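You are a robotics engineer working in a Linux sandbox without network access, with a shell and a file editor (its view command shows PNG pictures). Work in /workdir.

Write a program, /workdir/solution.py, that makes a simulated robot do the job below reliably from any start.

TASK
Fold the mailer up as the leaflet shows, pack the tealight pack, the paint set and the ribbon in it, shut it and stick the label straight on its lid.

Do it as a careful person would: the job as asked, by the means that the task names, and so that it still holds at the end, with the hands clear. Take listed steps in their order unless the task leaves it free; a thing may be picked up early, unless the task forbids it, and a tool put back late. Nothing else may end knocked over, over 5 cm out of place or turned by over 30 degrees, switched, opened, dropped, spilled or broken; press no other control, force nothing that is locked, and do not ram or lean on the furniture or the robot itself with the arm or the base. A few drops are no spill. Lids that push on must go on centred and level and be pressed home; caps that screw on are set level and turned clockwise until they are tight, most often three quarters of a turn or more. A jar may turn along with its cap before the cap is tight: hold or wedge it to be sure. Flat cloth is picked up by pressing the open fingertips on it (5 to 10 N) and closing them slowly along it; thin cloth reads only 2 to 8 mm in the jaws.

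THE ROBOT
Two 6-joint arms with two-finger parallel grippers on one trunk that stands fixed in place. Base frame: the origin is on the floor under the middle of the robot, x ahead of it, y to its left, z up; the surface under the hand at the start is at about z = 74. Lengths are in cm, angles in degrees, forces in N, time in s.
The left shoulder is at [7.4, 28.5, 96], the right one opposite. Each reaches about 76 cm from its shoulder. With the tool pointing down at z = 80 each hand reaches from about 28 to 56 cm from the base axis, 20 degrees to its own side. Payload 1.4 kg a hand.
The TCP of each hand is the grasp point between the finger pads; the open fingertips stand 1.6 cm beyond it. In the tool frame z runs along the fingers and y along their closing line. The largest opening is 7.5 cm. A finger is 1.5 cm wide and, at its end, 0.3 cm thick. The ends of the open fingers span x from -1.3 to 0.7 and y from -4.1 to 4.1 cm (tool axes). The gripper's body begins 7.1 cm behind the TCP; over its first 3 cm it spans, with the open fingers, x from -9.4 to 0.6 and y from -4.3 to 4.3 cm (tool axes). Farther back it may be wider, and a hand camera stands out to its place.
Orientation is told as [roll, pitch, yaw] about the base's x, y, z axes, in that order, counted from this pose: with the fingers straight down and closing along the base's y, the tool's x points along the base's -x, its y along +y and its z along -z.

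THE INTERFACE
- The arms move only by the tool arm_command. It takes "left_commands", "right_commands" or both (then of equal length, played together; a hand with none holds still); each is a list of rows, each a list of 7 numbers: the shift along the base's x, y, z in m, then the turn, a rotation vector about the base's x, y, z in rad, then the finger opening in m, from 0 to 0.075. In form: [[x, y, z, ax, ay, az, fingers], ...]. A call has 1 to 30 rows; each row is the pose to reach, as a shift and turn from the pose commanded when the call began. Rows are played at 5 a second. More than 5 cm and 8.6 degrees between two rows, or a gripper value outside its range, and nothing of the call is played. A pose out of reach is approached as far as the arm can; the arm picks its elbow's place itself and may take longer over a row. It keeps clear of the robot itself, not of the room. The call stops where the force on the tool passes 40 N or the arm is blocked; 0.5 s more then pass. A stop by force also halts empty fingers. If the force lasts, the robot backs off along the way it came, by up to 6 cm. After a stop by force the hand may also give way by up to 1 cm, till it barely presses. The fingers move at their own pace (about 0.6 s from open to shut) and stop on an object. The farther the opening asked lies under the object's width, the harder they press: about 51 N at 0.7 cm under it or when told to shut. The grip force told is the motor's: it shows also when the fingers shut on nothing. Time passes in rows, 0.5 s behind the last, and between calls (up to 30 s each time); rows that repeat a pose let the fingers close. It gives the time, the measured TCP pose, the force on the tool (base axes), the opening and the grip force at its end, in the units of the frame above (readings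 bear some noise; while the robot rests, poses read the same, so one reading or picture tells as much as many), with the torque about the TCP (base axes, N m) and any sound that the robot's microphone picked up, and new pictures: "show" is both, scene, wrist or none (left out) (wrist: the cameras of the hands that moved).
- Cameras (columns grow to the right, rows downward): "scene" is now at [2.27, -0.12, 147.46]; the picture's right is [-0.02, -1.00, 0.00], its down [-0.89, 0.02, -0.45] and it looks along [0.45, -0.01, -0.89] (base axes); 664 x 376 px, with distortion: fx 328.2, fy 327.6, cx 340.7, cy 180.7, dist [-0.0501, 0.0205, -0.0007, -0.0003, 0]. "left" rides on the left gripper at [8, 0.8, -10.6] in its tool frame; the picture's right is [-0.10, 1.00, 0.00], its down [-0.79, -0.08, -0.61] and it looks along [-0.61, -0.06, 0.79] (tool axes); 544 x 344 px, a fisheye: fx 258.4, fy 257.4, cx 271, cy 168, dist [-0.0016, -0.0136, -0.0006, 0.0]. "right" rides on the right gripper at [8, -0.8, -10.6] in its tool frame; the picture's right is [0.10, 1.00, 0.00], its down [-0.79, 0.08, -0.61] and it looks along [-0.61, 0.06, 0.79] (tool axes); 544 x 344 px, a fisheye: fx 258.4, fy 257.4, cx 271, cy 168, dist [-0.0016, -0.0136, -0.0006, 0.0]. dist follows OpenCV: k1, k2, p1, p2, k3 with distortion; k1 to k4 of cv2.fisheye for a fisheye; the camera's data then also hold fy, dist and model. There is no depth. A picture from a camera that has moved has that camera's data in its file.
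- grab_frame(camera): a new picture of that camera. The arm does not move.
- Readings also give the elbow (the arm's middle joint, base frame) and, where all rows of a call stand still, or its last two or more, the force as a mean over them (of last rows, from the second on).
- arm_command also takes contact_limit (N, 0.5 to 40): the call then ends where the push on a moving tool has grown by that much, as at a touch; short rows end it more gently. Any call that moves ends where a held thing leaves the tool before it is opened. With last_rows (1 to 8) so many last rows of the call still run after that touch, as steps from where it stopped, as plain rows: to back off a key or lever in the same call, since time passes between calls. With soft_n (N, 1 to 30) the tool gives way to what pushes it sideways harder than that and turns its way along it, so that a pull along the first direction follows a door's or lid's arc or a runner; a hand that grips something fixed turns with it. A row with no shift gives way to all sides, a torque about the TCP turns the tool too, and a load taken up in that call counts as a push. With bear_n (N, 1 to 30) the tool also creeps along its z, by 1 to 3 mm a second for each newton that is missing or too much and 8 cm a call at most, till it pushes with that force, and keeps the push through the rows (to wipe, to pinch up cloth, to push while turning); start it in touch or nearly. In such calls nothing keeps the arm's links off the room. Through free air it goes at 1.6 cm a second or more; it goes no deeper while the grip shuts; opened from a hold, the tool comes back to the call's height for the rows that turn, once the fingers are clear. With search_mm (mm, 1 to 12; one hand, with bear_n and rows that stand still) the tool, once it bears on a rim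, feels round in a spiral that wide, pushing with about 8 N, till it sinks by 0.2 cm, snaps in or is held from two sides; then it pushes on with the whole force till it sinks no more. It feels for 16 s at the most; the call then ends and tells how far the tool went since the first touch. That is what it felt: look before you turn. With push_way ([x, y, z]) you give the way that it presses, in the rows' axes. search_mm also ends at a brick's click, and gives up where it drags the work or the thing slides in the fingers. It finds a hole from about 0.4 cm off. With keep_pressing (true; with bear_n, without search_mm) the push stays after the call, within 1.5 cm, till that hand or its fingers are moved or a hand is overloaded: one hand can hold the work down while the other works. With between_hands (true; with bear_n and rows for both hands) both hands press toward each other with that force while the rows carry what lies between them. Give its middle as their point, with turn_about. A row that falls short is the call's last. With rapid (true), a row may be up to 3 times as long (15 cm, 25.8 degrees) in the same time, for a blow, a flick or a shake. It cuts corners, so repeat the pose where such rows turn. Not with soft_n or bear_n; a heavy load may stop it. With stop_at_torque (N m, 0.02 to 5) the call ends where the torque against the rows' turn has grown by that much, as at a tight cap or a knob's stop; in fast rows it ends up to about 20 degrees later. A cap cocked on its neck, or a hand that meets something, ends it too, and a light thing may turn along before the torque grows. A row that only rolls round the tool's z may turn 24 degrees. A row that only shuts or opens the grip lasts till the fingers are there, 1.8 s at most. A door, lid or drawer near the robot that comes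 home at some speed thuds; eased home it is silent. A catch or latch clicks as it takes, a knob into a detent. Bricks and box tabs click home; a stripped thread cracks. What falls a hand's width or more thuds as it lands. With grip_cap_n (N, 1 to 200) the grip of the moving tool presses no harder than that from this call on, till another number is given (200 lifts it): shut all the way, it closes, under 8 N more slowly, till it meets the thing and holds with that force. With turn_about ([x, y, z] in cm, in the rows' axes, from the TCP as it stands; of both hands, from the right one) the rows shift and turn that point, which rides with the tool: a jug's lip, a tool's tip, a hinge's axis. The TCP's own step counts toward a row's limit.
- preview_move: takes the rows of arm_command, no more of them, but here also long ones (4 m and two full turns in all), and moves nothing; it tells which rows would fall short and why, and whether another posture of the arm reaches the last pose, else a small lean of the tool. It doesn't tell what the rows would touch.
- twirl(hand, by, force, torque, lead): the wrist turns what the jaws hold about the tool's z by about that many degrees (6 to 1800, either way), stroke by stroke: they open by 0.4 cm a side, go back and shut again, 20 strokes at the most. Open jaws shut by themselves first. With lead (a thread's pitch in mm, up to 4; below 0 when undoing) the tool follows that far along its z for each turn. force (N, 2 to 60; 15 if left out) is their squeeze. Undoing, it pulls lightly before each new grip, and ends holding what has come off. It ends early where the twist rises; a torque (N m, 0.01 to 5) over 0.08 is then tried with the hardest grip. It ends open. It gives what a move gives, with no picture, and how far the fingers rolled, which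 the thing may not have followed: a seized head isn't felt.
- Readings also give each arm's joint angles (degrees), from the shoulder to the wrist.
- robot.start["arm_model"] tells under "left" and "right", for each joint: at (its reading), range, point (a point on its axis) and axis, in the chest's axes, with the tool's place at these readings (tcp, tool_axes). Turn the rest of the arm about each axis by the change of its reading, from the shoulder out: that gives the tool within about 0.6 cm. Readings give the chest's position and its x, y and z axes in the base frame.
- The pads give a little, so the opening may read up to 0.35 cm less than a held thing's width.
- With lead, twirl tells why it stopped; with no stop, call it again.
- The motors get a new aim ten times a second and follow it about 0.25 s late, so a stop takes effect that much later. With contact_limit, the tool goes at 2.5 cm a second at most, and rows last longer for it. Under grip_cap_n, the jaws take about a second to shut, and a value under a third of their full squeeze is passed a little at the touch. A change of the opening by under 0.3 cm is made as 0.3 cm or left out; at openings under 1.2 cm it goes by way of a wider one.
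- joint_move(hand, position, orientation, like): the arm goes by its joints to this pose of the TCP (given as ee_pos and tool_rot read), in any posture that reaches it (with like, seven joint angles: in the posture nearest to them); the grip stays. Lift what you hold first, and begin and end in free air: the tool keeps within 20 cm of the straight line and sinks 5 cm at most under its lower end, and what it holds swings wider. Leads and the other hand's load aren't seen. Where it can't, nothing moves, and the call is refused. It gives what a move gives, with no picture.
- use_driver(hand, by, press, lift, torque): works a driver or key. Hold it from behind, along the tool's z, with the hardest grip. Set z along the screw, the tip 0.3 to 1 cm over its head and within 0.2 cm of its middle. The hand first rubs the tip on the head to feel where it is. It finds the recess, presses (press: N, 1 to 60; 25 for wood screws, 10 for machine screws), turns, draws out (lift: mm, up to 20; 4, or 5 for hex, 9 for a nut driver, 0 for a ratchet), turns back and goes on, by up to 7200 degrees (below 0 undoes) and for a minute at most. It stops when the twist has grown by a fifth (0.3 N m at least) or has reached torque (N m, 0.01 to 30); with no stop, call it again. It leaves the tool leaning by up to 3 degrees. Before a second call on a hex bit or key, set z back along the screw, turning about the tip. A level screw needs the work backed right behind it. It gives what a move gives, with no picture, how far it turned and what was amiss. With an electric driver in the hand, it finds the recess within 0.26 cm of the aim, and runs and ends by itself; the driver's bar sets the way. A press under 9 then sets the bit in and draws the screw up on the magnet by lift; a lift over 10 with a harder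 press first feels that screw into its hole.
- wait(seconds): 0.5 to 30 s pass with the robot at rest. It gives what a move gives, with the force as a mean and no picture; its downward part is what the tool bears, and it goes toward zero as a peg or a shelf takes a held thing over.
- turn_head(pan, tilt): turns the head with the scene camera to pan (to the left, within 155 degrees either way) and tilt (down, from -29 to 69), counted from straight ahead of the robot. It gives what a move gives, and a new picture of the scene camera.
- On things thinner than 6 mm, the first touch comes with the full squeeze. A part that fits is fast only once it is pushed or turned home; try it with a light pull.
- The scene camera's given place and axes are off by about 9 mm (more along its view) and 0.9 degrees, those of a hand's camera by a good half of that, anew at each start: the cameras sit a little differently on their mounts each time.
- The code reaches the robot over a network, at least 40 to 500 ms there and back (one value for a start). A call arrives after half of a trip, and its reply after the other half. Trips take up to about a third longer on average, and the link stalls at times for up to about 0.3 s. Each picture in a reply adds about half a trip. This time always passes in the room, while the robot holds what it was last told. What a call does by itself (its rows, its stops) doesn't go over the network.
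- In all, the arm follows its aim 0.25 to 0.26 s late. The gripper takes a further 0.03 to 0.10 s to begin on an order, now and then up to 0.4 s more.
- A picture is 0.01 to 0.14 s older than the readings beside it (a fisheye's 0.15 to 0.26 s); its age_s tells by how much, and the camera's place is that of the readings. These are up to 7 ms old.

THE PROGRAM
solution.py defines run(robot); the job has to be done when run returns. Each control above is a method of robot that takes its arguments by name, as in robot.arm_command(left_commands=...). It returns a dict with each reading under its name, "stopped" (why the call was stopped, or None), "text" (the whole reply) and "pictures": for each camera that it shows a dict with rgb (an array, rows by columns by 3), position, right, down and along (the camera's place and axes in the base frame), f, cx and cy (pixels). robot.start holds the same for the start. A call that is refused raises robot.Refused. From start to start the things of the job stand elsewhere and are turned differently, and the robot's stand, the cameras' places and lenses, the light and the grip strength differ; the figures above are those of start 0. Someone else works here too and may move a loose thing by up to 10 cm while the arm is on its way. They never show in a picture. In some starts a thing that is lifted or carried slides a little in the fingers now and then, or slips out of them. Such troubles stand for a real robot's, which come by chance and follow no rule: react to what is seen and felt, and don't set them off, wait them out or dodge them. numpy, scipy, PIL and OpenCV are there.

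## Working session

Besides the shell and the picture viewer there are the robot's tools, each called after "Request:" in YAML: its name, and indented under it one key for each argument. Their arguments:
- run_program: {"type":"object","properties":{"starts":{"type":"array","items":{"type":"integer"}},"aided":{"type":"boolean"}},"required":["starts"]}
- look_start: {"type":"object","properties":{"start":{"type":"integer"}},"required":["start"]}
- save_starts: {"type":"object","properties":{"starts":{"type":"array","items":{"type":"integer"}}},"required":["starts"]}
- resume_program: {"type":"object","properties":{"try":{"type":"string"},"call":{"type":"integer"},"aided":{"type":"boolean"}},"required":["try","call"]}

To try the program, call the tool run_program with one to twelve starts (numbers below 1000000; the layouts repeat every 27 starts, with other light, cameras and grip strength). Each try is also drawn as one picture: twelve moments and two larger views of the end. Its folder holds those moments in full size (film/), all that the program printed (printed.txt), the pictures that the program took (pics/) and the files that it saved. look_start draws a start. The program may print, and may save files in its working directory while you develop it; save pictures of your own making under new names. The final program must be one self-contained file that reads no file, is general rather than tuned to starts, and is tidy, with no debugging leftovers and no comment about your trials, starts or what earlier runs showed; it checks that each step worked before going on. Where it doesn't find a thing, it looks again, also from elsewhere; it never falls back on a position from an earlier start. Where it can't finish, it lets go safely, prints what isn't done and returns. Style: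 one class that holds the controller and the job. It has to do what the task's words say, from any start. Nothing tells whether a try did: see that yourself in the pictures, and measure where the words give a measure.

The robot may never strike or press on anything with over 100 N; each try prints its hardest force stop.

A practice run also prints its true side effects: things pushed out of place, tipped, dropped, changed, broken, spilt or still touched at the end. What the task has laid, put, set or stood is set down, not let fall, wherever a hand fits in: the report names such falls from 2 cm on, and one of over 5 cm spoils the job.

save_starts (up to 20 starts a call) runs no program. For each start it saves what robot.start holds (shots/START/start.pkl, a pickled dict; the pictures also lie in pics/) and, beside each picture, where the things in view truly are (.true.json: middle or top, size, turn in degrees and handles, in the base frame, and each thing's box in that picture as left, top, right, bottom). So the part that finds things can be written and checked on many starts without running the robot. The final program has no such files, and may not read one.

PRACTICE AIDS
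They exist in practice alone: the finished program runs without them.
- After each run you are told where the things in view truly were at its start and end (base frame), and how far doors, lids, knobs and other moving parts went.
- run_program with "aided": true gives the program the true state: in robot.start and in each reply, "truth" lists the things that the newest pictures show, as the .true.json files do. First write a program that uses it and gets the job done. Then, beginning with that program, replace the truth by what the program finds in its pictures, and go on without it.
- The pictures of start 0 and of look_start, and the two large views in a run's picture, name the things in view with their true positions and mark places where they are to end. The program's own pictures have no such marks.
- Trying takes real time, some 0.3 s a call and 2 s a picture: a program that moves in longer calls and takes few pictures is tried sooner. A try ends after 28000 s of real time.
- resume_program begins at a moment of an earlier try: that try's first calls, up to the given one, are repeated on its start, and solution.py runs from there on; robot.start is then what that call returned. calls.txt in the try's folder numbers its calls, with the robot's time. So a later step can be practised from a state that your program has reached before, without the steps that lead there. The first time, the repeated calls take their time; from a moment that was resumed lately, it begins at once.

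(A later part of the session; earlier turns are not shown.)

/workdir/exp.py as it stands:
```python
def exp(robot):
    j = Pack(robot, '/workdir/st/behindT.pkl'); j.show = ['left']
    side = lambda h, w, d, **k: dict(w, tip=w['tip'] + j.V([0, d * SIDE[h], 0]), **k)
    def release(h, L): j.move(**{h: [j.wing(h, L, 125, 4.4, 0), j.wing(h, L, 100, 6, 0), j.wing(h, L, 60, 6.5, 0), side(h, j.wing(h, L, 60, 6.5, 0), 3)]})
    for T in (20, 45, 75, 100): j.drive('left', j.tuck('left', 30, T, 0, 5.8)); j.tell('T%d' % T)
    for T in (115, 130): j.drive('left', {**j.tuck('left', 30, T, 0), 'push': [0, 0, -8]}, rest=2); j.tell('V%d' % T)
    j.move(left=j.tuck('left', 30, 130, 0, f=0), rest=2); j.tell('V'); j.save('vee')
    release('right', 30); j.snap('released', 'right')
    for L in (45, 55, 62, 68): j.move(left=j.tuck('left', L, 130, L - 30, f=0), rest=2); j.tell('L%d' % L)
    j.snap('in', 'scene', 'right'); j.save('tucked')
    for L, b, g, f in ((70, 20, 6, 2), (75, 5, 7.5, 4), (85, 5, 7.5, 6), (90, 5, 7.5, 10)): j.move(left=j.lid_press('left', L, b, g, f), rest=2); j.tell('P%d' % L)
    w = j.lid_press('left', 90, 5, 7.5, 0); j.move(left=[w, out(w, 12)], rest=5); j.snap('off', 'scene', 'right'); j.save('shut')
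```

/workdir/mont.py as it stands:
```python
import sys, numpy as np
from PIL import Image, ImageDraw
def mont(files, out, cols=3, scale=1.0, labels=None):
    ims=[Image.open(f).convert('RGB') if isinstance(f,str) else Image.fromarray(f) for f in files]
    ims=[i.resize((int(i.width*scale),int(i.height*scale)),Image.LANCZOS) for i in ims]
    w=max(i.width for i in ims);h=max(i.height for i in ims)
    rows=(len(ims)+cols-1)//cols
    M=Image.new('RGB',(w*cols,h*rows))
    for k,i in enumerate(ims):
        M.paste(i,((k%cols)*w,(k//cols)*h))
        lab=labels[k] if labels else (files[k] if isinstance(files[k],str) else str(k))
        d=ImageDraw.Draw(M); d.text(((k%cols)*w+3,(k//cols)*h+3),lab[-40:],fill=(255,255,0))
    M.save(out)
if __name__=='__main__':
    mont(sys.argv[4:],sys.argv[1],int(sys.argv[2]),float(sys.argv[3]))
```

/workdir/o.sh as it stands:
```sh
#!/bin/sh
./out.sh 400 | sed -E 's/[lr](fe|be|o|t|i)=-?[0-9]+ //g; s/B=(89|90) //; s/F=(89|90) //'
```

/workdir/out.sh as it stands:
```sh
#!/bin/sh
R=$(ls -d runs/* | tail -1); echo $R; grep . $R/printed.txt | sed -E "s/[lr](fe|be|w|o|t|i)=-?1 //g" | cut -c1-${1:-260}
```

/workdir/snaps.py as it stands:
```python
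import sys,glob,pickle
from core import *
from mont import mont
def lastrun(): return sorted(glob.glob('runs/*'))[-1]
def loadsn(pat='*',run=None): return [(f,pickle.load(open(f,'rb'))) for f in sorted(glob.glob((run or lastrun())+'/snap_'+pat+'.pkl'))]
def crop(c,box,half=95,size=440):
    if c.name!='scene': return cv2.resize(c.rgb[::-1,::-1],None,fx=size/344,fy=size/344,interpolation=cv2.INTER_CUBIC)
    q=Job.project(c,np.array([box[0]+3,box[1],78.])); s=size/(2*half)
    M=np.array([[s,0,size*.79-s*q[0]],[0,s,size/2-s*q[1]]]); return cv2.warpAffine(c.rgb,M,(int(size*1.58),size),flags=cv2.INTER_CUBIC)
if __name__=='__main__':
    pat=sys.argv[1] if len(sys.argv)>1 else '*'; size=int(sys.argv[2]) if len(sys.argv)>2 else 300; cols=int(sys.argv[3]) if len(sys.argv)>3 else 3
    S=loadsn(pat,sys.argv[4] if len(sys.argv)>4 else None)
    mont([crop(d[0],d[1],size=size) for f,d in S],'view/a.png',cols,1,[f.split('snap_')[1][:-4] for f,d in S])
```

Request:
resume_program:
  try: "049_start5"
  call: 314
  aided: true

```text
start 5: the program ran to its end; ended at 694 s after 35 calls; force stops 0; side effects: none; picture: runs/050_start5/film.png
truly, at the start (base frame, cm): mailer middle [42.6, -3.6, 74.1], turned -86.0 degrees; tealight pack middle [42.2, -40.5, 75.9], turned -73.0 degrees; mailer inside top [43.0, -3.6, 74.3], turned -86.0 degrees; paint set middle [50.9, -38.3, 75.9], turned -80.0 degrees; ribbon middle [59.6, -36.1, 75.8], turned -76.0 degrees; label middle [54.5, 31.0, 81.5], turned -90.0 degrees; mailer left front ear middle [33.0, 7.7, 74.1], turned to -0.0 degrees (shut 90.0, open 0.0); mailer front wall middle [33.8, -4.3, 74.1], turned to -0.0 degrees (shut 90.0, open 0.0); mailer left outer wall middle [41.6, 9.4, 74.1],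 turned to -0.0 degrees (shut 90.0, open 0.0); mailer left wall top middle [41.3, 12.8, 74.1], turned to 0.0 degrees (shut 90.0, open 0.0); mailer left inner wall middle [41.0, 16.3, 74.1], turned to 0.0 degrees (shut 90.0, open 0.0); mailer left back ear middle [50.3, 9.0, 74.1], turned to 0.0 degrees (shut 90.0, open 0.0); mailer right front ear middle [34.9, -16.2, 74.1], turned to -0.0 degrees (shut 90.0, open 0.0); mailer back wall middle [51.4, -2.9, 74.1], turned to -0.0 degrees (shut 90.0, open 0.0); mailer right outer wall middle [43.6, -16.6, 74.1], turned to -0.0 degrees (shut 90.0, open 0.0); mailer right wall top middle [43.8, -20.0, 74.1], turned to 0.0 degrees (shut 90.0, open 0.0)
truly, at the end (base frame, cm): mailer middle [41.0, -5.9, 74.1], turned -91.0 degrees; tealight pack middle [41.5, -0.3, 75.3], turned 0.0 degrees; mailer inside top [41.4, -5.9, 74.3], turned -91.0 degrees; paint set middle [40.9, -11.6, 75.3], turned -3.0 degrees; ribbon middle [40.5, -6.2, 75.2], turned -70.0 degrees; label middle [54.5, 31.0, 81.5], turned -90.0 degrees; mailer right wall top middle [40.8, -15.4, 80.5], turned to 81.1 degrees (shut 90.0, open 0.0); mailer right lid wing middle [40.8, -14.1, 82.6], turned to 103.3 degrees (shut 90.0, open 0.0); mailer tuck flap middle [35.9, -5.8, 87.1], turned to 62.1 degrees (shut 90.0, open 0.0); mailer right outer wall middle [40.8, -15.7, 77.3], turned to 89.6 degrees (shut 90.0, open 0.0); mailer right inner wall middle [40.8, -15.0, 77.5], turned to 98.2 degrees (shut 90.0, open 0.0); mailer left lid wing middle [41.1, 2.9, 82.6], turned to 88.8 degrees (shut 90.0, open 0.0); mailer left wall top middle [41.2, 3.6, 80.5], turned to 87.1 degrees (shut 90.0, open 0.0); mailer lid middle [42.6, -5.9, 84.2], turned to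 45.4 degrees (shut 90.0, open 0.0); mailer left outer wall middle [41.2, 4.0, 77.3], turned to 89.6 degrees (shut 90.0, open 0.0); mailer front wall middle [35.3, -5.8, 77.3], turned to 89.5 degrees (shut 90.0, open 0.0)
truly, parts that move: mailer left front ear turns from 90 (shut) to 0 (open) degrees: -0 at the start, -0 to -0 on the way, -0 at the end; mailer front wall turns from 90 (shut) to 0 (open) degrees: -0 at the start, -0 to 89.5 on the way, 89.5 at the end; mailer left outer wall turns from 90 (shut) to 0 (open) degrees: -0 at the start, -0 to 89.6 on the way, 89.6 at the end; mailer left wall top turns from 90 (shut) to 0 (open) degrees: 0 at the start, 0 to 87.2 on the way, 87.1 at the end; mailer left inner wall turns from 90 (shut) to 0 (open) degrees: 0 at the start, 0 to 92.2 on the way, 92.2 at the end; mailer left back ear turns from 90 (shut) to 0 (open) degrees: 0 at the start, 0 to 0 on the way, 0 at the end; mailer right front ear turns from 90 (shut) to 0 (open) degrees: -0 at the start, -0 to -0 on the way, -0 at the end; mailer back wall turns from 90 (shut) to 0 (open) degrees: -0 at the start, -0 to 91.2 on the way, 91 at the end
```

```bash
cd /workdir && ./o.sh; python3 snaps.py '3*' 240 3
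```

```text
runs/050_start5
   miss -0.9[315] T20: B=91 lw=86 L=30 rw=172 T=28 | 40.7 -6.2 74.1 -93.0 0 | L[-0.52,0.43,18.15] F[4,0,2] g5.9
   miss -0.9[316] T45: B=91 lw=86 L=30 rw=172 T=55 | 40.7 -6.2 74.1 -93.0 0 | L[-1.0,0.48,16.45] F[3,-1,6] g6.0
   miss -0.3[317] T75: B=91 lw=86 L=30 rw=172 T=77 | 40.7 -6.2 74.1 -93.0 0 | L[-0.73,0.56,14.98] F[0,1,9] g6.0
   miss 0.7   miss 0.6   miss 0.4[320] T100: B=91 lw=86 L=30 rw=172 T=87 | 40.8 -6.2 74.1 -94.0 0 | L[-0.07,0.86,14.32] F[-4,3,10] g5.7
   miss 0.8   miss 0.7   miss 0.6   miss 0.6   miss 0.5[326] V115: B=91 lw=86 L=32 rw=172 T=97 | 41.0 -6.2 74.2 -94.0 0 | L[-0.76,0.6,13.17] F[-2,3,15] g4.8
   miss 1.1   miss 1.1   miss 1.0   miss 1.0   miss 0.9[332] V130: B=91 lw=86 L=32 rw=172 T=105 | 41.0 -6.2 74.2 -95.0 0 | L[-0.33,0.74,13.03] F[-4,3,20] g4.2
[333] V: lw=86 L=32 rw=172 T=105 | 41.0 -6.1 74.1 -95.0 0 | L[-0.17,0.48,13.44] F[-2,4,8] g4.2
CHECKPOINT vee call 333 t 670.2
STOP stopped in row 2 (left hand): the held thing left the tool; the commanded pose is now the measured one
[336] released: B=91 lw=86 L=30 rw=103 T=104 | 41.5 -6.5 74.1 -95.0 0 | L[0.41,-0.02,13.89] F[1,1,1] g4.1
[337] L45: B=91 lw=87 L=37 rw=103 T=103 | 41.6 -6.5 74.1 -95.0 0 | L[-0.9,-0.06,13.24] F[1,0,3] g4.1
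[338] L55: lw=88 L=45 rw=103 T=104 | 42.0 -6.9 74.1 -95.0 0 | L[-1.46,-0.36,12.13] F[0,0,3] g4.1
[339] L62: lw=88 L=51 rw=103 T=104 | 42.3 -7.0 74.1 -95.0 0 | L[-1.8,-0.41,11.09] F[-1,1,2] g4.1
[340] L68: lw=88 L=56 rw=103 T=102 | 42.7 -7.1 74.1 -95.0 0 | L[-1.95,-0.49,10.4] F[-1,1,2] g4.1
[342] in: B=91 lw=88 L=56 rw=103 T=102 | 42.7 -7.1 74.1 -95.0 0 | L[-1.95,-0.49,10.4] F[-1,1,2] g4.1
CHECKPOINT tucked call 342 t 681.1
[343] P70: B=91 lw=88 L=63 rw=103 T=64 | 42.1 -6.7 74.1 -93.0 0 | L[-4.15,0.01,9.74] F[-1,2,1] g6.0
[344] P75: B=91 lw=89 L=73 rw=103 T=62 | 41.3 -6.2 74.1 -91.0 0 | L[-6.0,0.77,8.99] F[-1,0,2] g7.5
[345] P85: B=91 lw=89 L=78 rw=104 T=62 | 41.3 -6.2 74.1 -91.0 0 | L[-6.24,0.77,8.19] F[-1,2,10] g7.5
[346] P90: B=91 lw=89 L=78 rw=104 T=62 | 41.3 -6.2 74.1 -91.0 0 | L[-6.22,0.91,7.95] F[-3,2,13] g7.5
[349] off: lw=89 L=45 rw=103 T=62 | 41.0 -5.9 74.1 -91.0 0 | L[-6.42,7.21,17.81] F[1,0,-1] g7.5
CHECKPOINT shut call 349 t 692.5
```

```bash
cd /workdir && ls && wc -l core.py dev.py exp.py && cat core.py
```

```text
cal1.py
cal2.py
cal3.py
cal4.py
core.py
dev.py
dry.py
exp.py
exp_ear.py
exp_left.py
exp_lid.py
exp_pack.py
exp_roll.py
exp_side.py
fit0.py
geo.py
kin.py
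lay.py
mk.sh
mont.py
o.sh
off.py
opt.py
out.sh
pics
runs
shots
snaps.py
solution.py
st
start0
t1.py
t2.py
tips.py
tools.py
view
  494 core.py
  208 dev.py
   12 exp.py
  714 total
import re
from types import SimpleNamespace

import cv2
import numpy as np
from scipy.ndimage import map_coordinates
from scipy.optimize import least_squares
from scipy.spatial.transform import Rotation

HANDS = ("left", "right")
SIDE = {"left": 1, "right": -1}
JOINTS = [0, 1, 3, 4, 5, 6]
DOWN = np.diag([-1.0, 1.0, -1.0])
TIP = np.array([0.0, 0.0, 1.6])
WRIST = np.array([4.4, 0.0, 16.63])
UPPER_ARM, FOREARM = 26.4, np.hypot(6, 24.5)
TIP_CORNERS = np.array([[0.67, 3.95, 1.6], [0.67, -3.95, 1.6]])
FRICTION = np.array([0.17, 0.68, 0.45, 0.3, 0.35, 0.33])
STIFFNESS = np.array([80.0, 80.0, 80.0, 10.0, 10.0, 10.0])
TABLE = 74.0
CARD = 0.29

HALF_OUTLINE = np.array([
    (-11.85, 1.0), (-11.85, 9.45), (-11.6, 9.5), (-11.6, 12.2), (-10.3, 14.6), (-5.65, 14.6), (-5.65, 16.1),
    (-5.3, 16.4), (-5.1, 22.9), (5.1, 22.9), (5.3, 16.4), (5.65, 16.1), (5.65, 14.6), (10.3, 14.6), (11.7, 12.2),
    (11.7, 9.45), (12.2, 8.7), (13.2, 10.8), (15, 12.7), (17.5, 13.8), (20.5, 13.8), (22.6, 8.62), (23, 8.2),
    (27, 8.2), (28.1, 7.6), (28.55, 6.4), (28.55, 0)])
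OUTLINE = np.vstack([HALF_OUTLINE, (HALF_OUTLINE * [1, -1])[::-1]])



def box_corners(u0, u1, half):
    return [(u0, -half), (u1, -half), (u1, half), (u0, half)]


# name: parent, a point of the crease, the way from the crease to the free edge, corners in the flat blank
PANELS = {
    "base": (None, (0, 0), (0, 0), box_corners(-5.62, 5.62, 9.82)),
    "F": ("base", (-5.62, 0), (-1, 0), box_corners(-11.85, -5.62, 9.45)),
    "B": ("base", (5.62, 0), (1, 0), box_corners(5.62, 11.93, 9.45)),
    "L": ("B", (11.93, 0), (1, 0), box_corners(11.93, 22.95, 8.62)),
    "T": ("L", (22.95, 0), (1, 0), [(22.95, -8.2), (27, -8.2), (28.1, -7.6), (28.55, -6.4), (28.55, 6.4), (28.1, 7.6),
                                    (27, 8.2), (22.95, 8.2)])}
for prefix, side in (("l", 1), ("r", -1)):
    for name, parent, corners in (
            ("fe", "F", [(-5.9, 9.45), (-5.9, 14.6), (-10.3, 14.6), (-11.6, 12.2), (-11.6, 9.45)]),
            ("be", "B", [(5.9, 9.45), (5.9, 14.6), (10.3, 14.6), (11.7, 12.2), (11.7, 9.45)]),
            ("w", "L", [(12.2, 8.62), (13.2, 10.8), (15, 12.7), (17.5, 13.8), (20.5, 13.8), (22.6, 8.62)]),
            ("o", "base", [(-5.65, 9.82), (-5.65, 16.14), (5.65, 16.14), (5.65, 9.82)]),
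            ("t", prefix + "o", [(-5.5, 16.14), (-5.3, 16.83), (5.3, 16.83), (5.5, 16.14)]),
            ("i", prefix + "t", [(-5.3, 16.83), (-5.1, 22.9), (5.1, 22.9), (5.3, 16.83)])):
        PANELS[prefix + name] = (parent, (0, side * corners[0][1]), (0, side), np.array(corners) * [1, side])


class Failed(Exception):
    pass


def sin(angle):
    return np.sin(np.radians(angle))


def cos(angle):
    return np.cos(np.radians(angle))


def acos(value):
    return np.degrees(np.arccos(np.clip(value, -1, 1)))


def atan(y, x):
    return np.degrees(np.arctan2(y, x))


def turn(vector):
    """Rotation matrix of a rotation vector in degrees."""
    return cv2.Rodrigues(np.radians(np.asarray(vector, float)))[0]


def turn_of(matrix):
    """Rotation vector in degrees of a rotation matrix."""
    return Rotation.from_matrix(matrix).as_rotvec(degrees=True)


def rpy(roll, pitch, yaw):
    return turn([0, 0, yaw]) @ turn([0, pitch, 0]) @ turn([roll, 0, 0]) @ DOWN


class Job:
    def __init__(self, robot):
        self.robot = robot
        self.reply = robot.start
        self.arms = {hand: self.make_arm(hand) for hand in HANDS}
        self.scene_error = np.zeros(6)
        self.box = None

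    # ---------------------------------------------------------------- kinematics

    def make_arm(self, hand):
        side = SIDE[hand]
        arm = SimpleNamespace(
            hand=hand, limits=np.array(self.robot.start["arm_model"][hand]["range"])[JOINTS],
            points=np.array([[6, 0, 91.9], [8, 0, 96], [8, 0, 122.4], [2, 0, 146.9], [2, 0, 154.29], [2, 0, 154.29]])
            + [0, 30 * side, 0], axes=np.array([[0, 0, -side], *[[0, 1, 0]] * 3, [-side, 0, 0], [0, 1, 0]], float),
            error=np.zeros(21), lag=np.array([-FRICTION, FRICTION]), way=np.zeros(6),
            grip=min(self.reply[hand + "_grip_width"], 7.5), push=np.zeros(6), bias=np.zeros(6))
        arm.sent = np.array(self.reply[hand + "_ee_pos"]), rpy(*self.reply[hand + "_tool_rot"])
        arm.q = self.solve(arm, *arm.sent)[0]
        return arm

    @staticmethod
    def fk(arm, q):
        """TCP, tool axes, joint points and joint axes as the motors read them."""
        rot, shift, points, axes = np.eye(3), np.zeros(3), [], []
        for point, axis, angle in zip(arm.points, arm.axes, q):
            points.append(rot @ point + shift)
            axes.append(rot @ axis)
            rot = rot @ turn(axis * angle)
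            shift = points[-1] - rot @ point
        rot = rot @ turn([90 * SIDE[arm.hand], 0, 0])
        return points[-1] + rot @ WRIST, rot, np.array(points), np.array(axes)

    @staticmethod
    def solve(arm, tcp, rot):
        """Joint readings for a pose of the TCP, and the centimetres of reach that are left."""
        side, wrist = SIDE[arm.hand], tcp - rot @ WRIST - [6, 30 * SIDE[arm.hand], 96]
        swing = atan(wrist[1], wrist[0])
        rot = turn([0, 0, -swing]) @ rot
        pitch, bend = atan(rot[0, 2], rot[2, 2]) % 360, acos(-side * rot[1, 2])
        out, up = np.hypot(*wrist[:2]) - 2 - 7.39 * sin(pitch), wrist[2] - 7.39 * cos(pitch)
        elbow = acos((out ** 2 + up ** 2 - UPPER_ARM ** 2 - FOREARM ** 2) / (2 * UPPER_ARM * FOREARM))
        shoulder = atan(out, up) - atan(FOREARM * sin(elbow), UPPER_ARM + FOREARM * cos(elbow))
        elbow += atan(6, 24.5)
        x = turn([side * bend, 0, 0]) @ turn([0, -pitch, 0]) @ rot[:, 0]
        return (np.array([-side * swing, shoulder, elbow, pitch - shoulder - elbow, bend, atan(-x[2], x[0])]),
                UPPER_ARM + FOREARM - np.hypot(out, up))

    def true_pose(self, arm, q, error=None):
        """Where the fingertips truly are at these joint readings."""
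        error = arm.error if error is None else error
        tcp, rot = self.fk(arm, q + error[:6])[:2]
        mount = turn(error[9:12])
        rot = mount @ rot
        return arm.points[0] + mount @ (tcp - arm.points[0]) + error[6:9] + rot @ (TIP + error[18:21]), rot

    def ik(self, arm, tip, rot):
        """Joint readings that truly put the fingertips at this pose, and about how many cm it is within reach."""
        error = arm.error
        mount = turn(error[9:12])
        tcp = arm.points[0] + mount.T @ (tip - rot @ (TIP + error[18:21]) - error[6:9] - arm.points[0])
        q, slack = self.solve(arm, tcp, mount.T @ rot)
        q -= error[:6]
        return q, min(slack, np.minimum(q - arm.limits[:, 0], arm.limits[:, 1] - q).min() / 4)

    def margin(self, hand, tip, rot):
        return self.ik(self.arms[hand], np.asarray(tip, float), rot)[1]

    def read_joints(self, hand, reply=None):
        reply = reply or self.reply
        return self.solve(self.arms[hand], np.array(reply[hand + "_ee_pos"]), rpy(*reply[hand + "_tool_rot"]))[0]

    def where(self, hand):
        return self.true_pose(self.arms[hand], self.read_joints(hand))

    def aim(self, hand):
        return self.true_pose(self.arms[hand], self.arms[hand].q)

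    # ---------------------------------------------------------------- motion

    def command_for(self, arm):
        """The pose to command so that the soft joints come to arm.q and push with arm.push."""
        at, rot, points, axes = self.fk(arm, arm.q)
        torque = np.cross(axes, (at + rot @ TIP - points) / 100) @ arm.push[:3] + axes @ arm.push[3:] / 100
        lag = arm.lag[0] + (arm.lag[1] - arm.lag[0]) * (arm.way + 1) / 2
        q = arm.q + lag + arm.bias + np.degrees(torque / STIFFNESS)
        return self.fk(arm, np.clip(q, arm.limits[:, 0] + 0.5, arm.limits[:, 1] - 0.5))[:2]

    def leg(self, arm, goal, step):
        """The rows that a waypoint needs, and the joint readings along the way to it."""
        tip, rot = self.true_pose(arm, arm.q)
        shift, spin = np.asarray(goal.get("tip", tip)) - tip, turn_of(goal.get("rot", rot) @ rot.T)
        pace, first = goal.get("step", step), arm.q

        def straight(part):
            q, margin = self.ik(arm, tip + part * shift, turn(part * spin) @ rot)
            if margin < 0:
                raise Failed(f"the {arm.hand} hand can't reach {np.round(tip + part * shift)} {margin:.1f} {q.round()}")
            return q

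        last = straight(1)
        rows = max(goal.get("rows", 1), np.linalg.norm(shift) / pace, np.linalg.norm(spin) / min(6.0, 4 * pace))
        if goal.get("free"):
            return max(rows, abs(last - first).max() / 7), lambda part: first + part * (last - first)
        return rows, straight

    def move(self, step=2.5, rest=1, **paths):
        """Moves one or both hands through waypoints: dicts with tip, rot, grip and push, each optional."""
        options = {key: paths.pop(key) for key in list(paths) if key not in HANDS}
        paths = {hand: path if isinstance(path, list) else [path] for hand, path in paths.items()}
        rows = {hand: [] for hand in paths}
        for index in range(max(map(len, paths.values()))):
            legs, count = {}, 1
            for hand, path in paths.items():
                arm, goal = self.arms[hand], path[index] if index < len(path) else {}
                needed, joints = self.leg(arm, goal, step)
                extra = np.r_[goal.get("push", arm.push), 0, 0, 0][:6] - arm.push
                legs[hand] = joints, arm.push, extra, arm.grip, goal.get("grip", arm.grip) - arm.grip
                count = max(count, needed, np.linalg.norm(extra[:3]) / 2.5)
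            count = int(np.ceil(count - 0.01))
            for part in np.arange(1, count + 1) / count:
                for hand, (joints, push, extra, grip, wider) in legs.items():
                    arm, q = self.arms[hand], joints(part)
                    arm.way = np.clip(arm.way + (q - arm.q) / 0.1, -1, 1)
                    arm.q, arm.push, arm.grip = q, push + part * extra, grip + part * wider
                    rows[hand].append((*self.command_for(arm), arm.grip))
        return self.play({hand: poses + poses[-1:] * rest for hand, poses in rows.items()}, **options)

    def play(self, rows, **options):
        while len(next(iter(rows.values()))):
            rows, commands = self.in_short_steps(rows), {}
            for hand, poses in rows.items():
                arm = self.arms[hand]
                origin, axes = arm.sent
                commands[hand + "_commands"] = [
                    [*((tcp - origin) / 100), *np.radians(turn_of(rot @ axes.T)), min(max(grip, 0), 7.5) / 100]
                    for tcp, rot, grip in poses[:30]]
                arm.sent = poses[:30][-1][:2]
            self.reply = self.robot.arm_command(**commands, **options)
            stop, done = self.reply["stopped"], 30
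            if stop:
                print("STOP", stop)
                for hand in rows:
                    self.arms[hand].sent = np.array(self.reply[hand + "_ee_pos"]), rpy(*self.reply[hand + "_tool_rot"])
                if "left the tool" not in stop:
                    raise Failed(stop)
                done = max(int(re.search(r"row (\d+)", stop).group(1)) - 1, 0)
            elif "short" in self.reply["text"]:
                raise Failed(f"{[l for l in self.reply['text'].splitlines() if 'short' in l]}")
            rows = {hand: poses[done:] for hand, poses in rows.items()}
        return self.reply

    def in_short_steps(self, rows):
        """Puts further rows between those that lie farther apart than a row can go."""
        last, short = {hand: self.arms[hand].sent for hand in rows}, {hand: [] for hand in rows}
        for poses in zip(*rows.values()):
            steps = [(tcp - last[hand][0], turn_of(rot @ last[hand][1].T)) for hand, (tcp, rot, _) in zip(rows, poses)]
            count = 1 + int(max(max(np.linalg.norm(shift) / 4.8, np.linalg.norm(spin) / 8.2) for shift, spin in steps))
            for hand, (shift, spin), pose in zip(rows, steps, poses):
                short[hand] += [(last[hand][0] + shift * part, turn(spin * part) @ last[hand][1], pose[2])
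                                for part in np.arange(1, count + 1) / count]
                last[hand] = pose
        return {hand: poses for hand, poses in short.items()}

    def settle(self, *hands, tolerance=0.1, tries=3):
        """In free air: learns how far each joint trails and takes out what is left of the miss."""
        for _ in range(tries):
            rows = {}
            for hand in hands:
                arm = self.arms[hand]
                if np.linalg.norm(self.where(hand)[0] - self.aim(hand)[0]) < tolerance:
                    continue
                for joint, miss in enumerate(arm.q - self.read_joints(hand)):
                    if abs(arm.way[joint]) == 1 and abs(miss) < 1.5:
                        arm.lag[int(arm.way[joint] > 0), joint] += miss
                    if abs(miss) > 0.06:
                        arm.way[joint] = np.sign(miss)
                rows[hand] = [(*self.command_for(arm), arm.grip)] * 2
            if not rows:
                break
            self.play(rows)

    # ---------------------------------------------------------------- cameras

    @staticmethod
    def project(camera, points):
        x, y, z = np.moveaxis((np.asarray(points, float) - camera.position) @ camera.axes, -1, 0)
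        k = camera.dist
        if camera.fisheye:
            radius = np.hypot(x, y) + 1e-12
            angle = np.arctan2(radius, z)
            t = angle * angle
            scale = angle * (1 + t * (k[0] + t * (k[1] + t * (k[2] + t * k[3])))) / radius
            a, b = x * scale, y * scale
        else:
            a, b = x / np.maximum(z, 1e-3), y / np.maximum(z, 1e-3)
            t = np.minimum(a * a + b * b, 2.5)
            scale = 1 + t * (k[0] + t * (k[1] + t * k[4]))
            a, b = (a * scale + 2 * k[2] * a * b + k[3] * (t + 2 * a * a),
                    b * scale + k[2] * (t + 2 * b * b) + 2 * k[3] * a * b)
        return np.stack([a, b], -1) * camera.focal + camera.centre

    @staticmethod
    def shifted(camera, error):
        return SimpleNamespace(**{**vars(camera), "position": camera.position + error[:3],
                                  "axes": turn(error[3:]) @ camera.axes})

    def hand_camera(self, arm, camera, error):
        tip, rot = self.true_pose(arm, camera.q, error)
        return tip + rot @ (camera.mount[0] + error[12:15]), rot @ turn(error[15:18]) @ camera.mount[1]

    def camera(self, name, reply):
        """The picture of that camera with the place where it truly was."""
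        shot = reply["pictures"][name]
        axes = Rotation.from_matrix(np.array([shot["right"], shot["down"], shot["along"]]).T).as_matrix()
        camera = SimpleNamespace(
            name=name, rgb=shot["rgb"], position=np.array(shot["position"]), axes=axes, dist=shot["dist"],
            fisheye=shot["model"] == "fisheye", focal=np.array([shot["f"], shot["fy"]]),
            centre=np.array([shot["cx"], shot["cy"]]))
        if name == "scene":
            return self.shifted(camera, self.scene_error)
        arm = self.arms[name]
        camera.q = self.read_joints(name, reply)
        tcp, rot = self.fk(arm, camera.q)[:2]
        camera.mount = rot.T @ (camera.position - tcp) - TIP, rot.T @ axes
        camera.position, camera.axes = self.hand_camera(arm, camera, arm.error)
        return camera

    def look(self, name):
        shot = self.robot.grab_frame(camera=name)
        return self.camera(name, {**self.reply, **shot})

    @staticmethod
    def sample(image, pixels):
        return map_coordinates(image.astype(np.float32), [pixels[..., 1], pixels[..., 0]], order=1)

    @staticmethod
    def card_colours(camera):
        """Masks of the pink card and the wood, and a picture that is bright on the card."""
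        red, green, blue = np.moveaxis(cv2.GaussianBlur(camera.rgb.astype(np.float32), (0, 0), 0.7) + 4, -1, 0)
        tint, lit = np.log(red * blue / green ** 2), red + green + blue > 180
        return lit & (tint > 0.18) & (tint < 0.9), lit & (tint < 0.05) & (red > 1.2 * blue), red + blue - 2 * green

    # ---------------------------------------------------------------- the flat blank and calibration

    def at(self, points, box=None):
        """Base-frame place of points in the mailer's frame (toward the lid, to the left, up from the table)."""
        x, y, yaw = self.box if box is None else box
        return np.asarray(points, float) @ turn([0, 0, yaw]).T + [x, y, TABLE]

    @staticmethod
    def folded(name, points, angles):
        """Mailer-frame place of points of a panel, given as in the flat blank with their height over its middle."""
        points = np.asarray(points, float)
        while name != "base":
            parent, (u, v), (du, dv), _ = PANELS[name]
            if angles.get(name):
                points = (points - [u, v, 0]) @ turn(np.array([dv, -du, 0]) * angles[name]).T + [u, v, 0]
            name = parent
        return points + [0, 0, CARD / 2]

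    @staticmethod
    def outline_points():
        points, normals = [], []
        for a, b in zip(OUTLINE[:-1], OUTLINE[1:]):
            length = np.linalg.norm(b - a)
            count = int(length / 0.5) if length > 0.8 else 0
            for part in (np.arange(count) + 0.5) / max(count, 1):
                points.append([*(a + (b - a) * part), CARD])
                normals.append([(a - b)[1] / length, (b - a)[0] / length, 0])
        return np.array(points), np.array(normals)

    def find_blank(self, camera):
        pink = self.card_colours(camera)[0]
        x, y = np.meshgrid(np.arange(-10, 110, 0.5), np.arange(-75, 75, 0.5), indexing="ij")
        plan = self.sample(pink, self.project(camera, np.stack([x, y, np.full_like(x, TABLE + CARD)], -1)))
        best = (0, None)
        for yaw in range(-180, 180, 3):
            shape = np.zeros((129, 129), np.float32)
            corners = OUTLINE @ turn([0, 0, yaw])[:2, :2].T * 2 + 64
            cv2.fillPoly(shape, [np.round(corners[:, ::-1]).astype(np.int32)], 1)
            _, score, _, (column, row) = cv2.minMaxLoc(cv2.matchTemplate(plan, shape, cv2.TM_CCOEFF_NORMED))
            if score > best[0]:
                best = score, np.array([x[row + 64, 0], y[0, column + 64], yaw])
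        return best[1] if best[0] > 0.75 else None

    def camera_from_blank(self, camera, box, reach=4.0):
        """Where the camera is if the flat blank lies at box, with the weight of that estimate, or None."""
        points, normals = self.outline_points()
        pink, wood, bright = self.card_colours(camera)
        score = pink.astype(np.float32) - wood
        edge, inner, outer = (self.at(points + gap * normals, box) for gap in (0, -0.7, 0.7))
        tangents = self.at(points + 0.05 * np.cross(normals, [0, 0, 1]), box)
        shifts = np.arange(-reach, reach + 0.1, 0.6)
        guesses = [np.array([x, y, 0, 0, 0, yaw]) for x in shifts for y in shifts for yaw in (-4, 0, 4)]

        def overlap(error):
            moved = self.shifted(camera, error)
            inside, outside = self.sample(score, self.project(moved, np.stack([inner[::2], outer[::2]])))
            return inside.sum() - outside.sum()

        error = max(guesses, key=overlap)
        for span in (12, 8, 5, 3, 3):
            moved = self.shifted(camera, error)
            pixels = self.project(moved, edge)
            across = (self.project(moved, tangents) - pixels)[:, ::-1] * [1, -1]
            across /= np.linalg.norm(across, axis=1)[:, None]
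            across *= np.sign(((self.project(moved, outer) - pixels) * across).sum(1))[:, None]
            lines = pixels[:, None] + np.arange(-span - 3, span + 3.01, 0.25)[:, None] * across[:, None]
            profile = self.sample(bright, lines)
            drop = (profile[:, :-6] - profile[:, 6:])[:, 9:-9]
            index, each = drop.argmax(1) + 12, np.arange(len(lines))
            good = ((self.sample(pink, lines[each, index - 10]) > 0.9) & (drop.max(1) > 10)
                    & (self.sample(wood, lines[each, index + 12]) > 0.5))
            if good.sum() < 80:
                return None
            seen = lines[each, index][good]

            def misses(error):
                return ((self.project(self.shifted(camera, error), edge[good]) - seen) * across[good]).sum(1)

            fit = least_squares(misses, error, loss="soft_l1", f_scale=0.5)
            error = fit.x
        if np.median(abs(fit.fun)) > 0.8:
            return None
        spread = 2.0 * np.linalg.inv(fit.jac.T @ fit.jac) + np.diag([0.06] * 3 + [0.15] * 3) ** 2
        return self.shifted(camera, error), np.linalg.cholesky(np.linalg.inv(spread)).T

    def find_fingertips(self, cameras):
        """Pixels of the open fingers' tips, which stand dark in every picture of a hand's camera."""
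        image = cv2.GaussianBlur(np.median([c.rgb.max(2) for c in cameras], 0).astype(np.float32), (0, 0), 0.6)
        mounted = SimpleNamespace(**{**vars(cameras[0]), "position": cameras[0].mount[0] + TIP,
                                     "axes": cameras[0].mount[1]})
        found = []
        for left, top in self.project(mounted, TIP_CORNERS).astype(int) - 28:
            window = image[top:top + 70, left:left + 56]
            labels = cv2.connectedComponents((window < np.percentile(window, 12) + 45).astype(np.uint8))[1]
            rows, columns = np.nonzero(labels == np.bincount(labels[-1])[1:].argmax() + 1)
            point = np.array([columns[rows <= rows.min() + 1].mean(), rows.min()])
            line = point + np.arange(-4, 4.01, 0.1)[:, None] * [0, 1]
            profile = self.sample(window, line)
            point = line[np.argmax(profile < (profile[:10].mean() + profile[-10:].mean()) / 2)]
            line = point + [0, 1.5] + np.arange(-5, 5.01, 0.25)[:, None] * [1, 0]
            profile = self.sample(window, line)
            weight = np.clip(min(profile[0], profile[-1]) - profile - 10, 1e-6, None)
            found.append([left + weight @ line[:, 0] / weight.sum(), top + point[1]])
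        return mounted, np.array(found)

    def survey_poses(self, hand, count=8):
        """Well-reached poses, as unlike as may be, from which that hand's camera sees the blank."""
        arm, side, random = self.arms[hand], SIDE[hand], np.random.default_rng(0)
        poses, joints = [], []
        while len(poses) < 60:
            roll, pitch, yaw, u, v, height = random.uniform([-30, -35, 0, -9, -10, 6], [30, 10, 100, 10, 14, 15])
            tip, rot = self.at([u, side * v, height]), rpy(roll, pitch, -side * yaw)
            sight = rot @ [-0.35, 0, 0.94]
            eye = tip + rot @ [8, 0, -12.2]
            target = eye + sight * (TABLE - eye[2]) / sight[2]
            wrist = tip + rot @ [-4.4, 0, -18]
            if (np.linalg.norm(target - self.at([3, 0, 0])) < 14 and min(eye[0], wrist[0]) > 23 and eye[2] > TABLE + 14
                    and self.margin(hand, tip, rot) > 2):
                poses.append((tip, rot))
                joints.append(self.ik(arm, tip, rot)[0] / [10, 15, 20, 20, 20, 30])
        chosen = [0]
        while len(chosen) < count:
            apart = np.linalg.norm(np.array(joints)[:, None] - np.array(joints)[chosen], axis=2).min(1)
            chosen.append(int(apart.argmax()))
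        return [poses[index] for index in sorted(chosen, key=lambda index: joints[index][0])]

    def calibrate(self, scene, views):
        """Fits both arms, the cameras' mounts and the blank's place to pictures of the blank."""
        guess = self.box
        fixes = {hand: [fix for fix in (self.camera_from_blank(c, guess) for c in views[hand]) if fix]
                 for hand in HANDS}
        scene_fix = self.camera_from_blank(scene, guess)
        if scene_fix is None or min(map(len, fixes.values())) < 4:
            return False
        tips = {hand: self.find_fingertips(views[hand]) for hand in HANDS}
        spread = np.r_[0.6, 0.8, 0.8, 2, 2, 2.5, [0.5] * 3, [0.7] * 3, [0.35] * 3, [0.4] * 3, [0.1] * 3]

        def placed(camera, change):
            spin, centre = turn([0, 0, change[2]]), np.r_[guess[:2], 0]
            return spin @ (camera.position - centre) + centre + [*change[:2], 0], spin @ camera.axes, spin

        def gap(position, axes, camera, change):
            seen, seen_axes, spin = placed(camera, change)
            return np.r_[spin.T @ (position - seen), spin.T @ np.degrees(cv2.Rodrigues(axes @ seen_axes.T)[0].ravel())]

        def misses(x):
            out = [gap(scene.position, scene.axes, scene_fix[0], x[42:]) / ([0.8] * 3 + [0.9] * 3)]
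            for hand, error in zip(HANDS, (x[:21], x[21:42])):
                out += [weight @ gap(*self.hand_camera(self.arms[hand], seen, error), seen, x[42:])
                        for seen, weight in fixes[hand]]
                mounted, pixels = tips[hand]
                out += [(self.project(self.shifted(mounted, error[12:18]), TIP_CORNERS) - pixels).ravel() / 0.5,
                        error / spread]
            return np.concatenate(out)

        fit = least_squares(misses, np.zeros(45), loss="soft_l1", f_scale=2.0, ftol=1e-4)
        self.arms["left"].error, self.arms["right"].error = fit.x[:21], fit.x[21:42]
        self.box = guess + fit.x[42:]
        position, axes, _ = placed(scene_fix[0], fit.x[42:])
        self.scene_error = np.r_[position - scene.position, turn_of(axes @ scene.axes.T)]
        self.dbg = fit, fixes, tips
        return True
```

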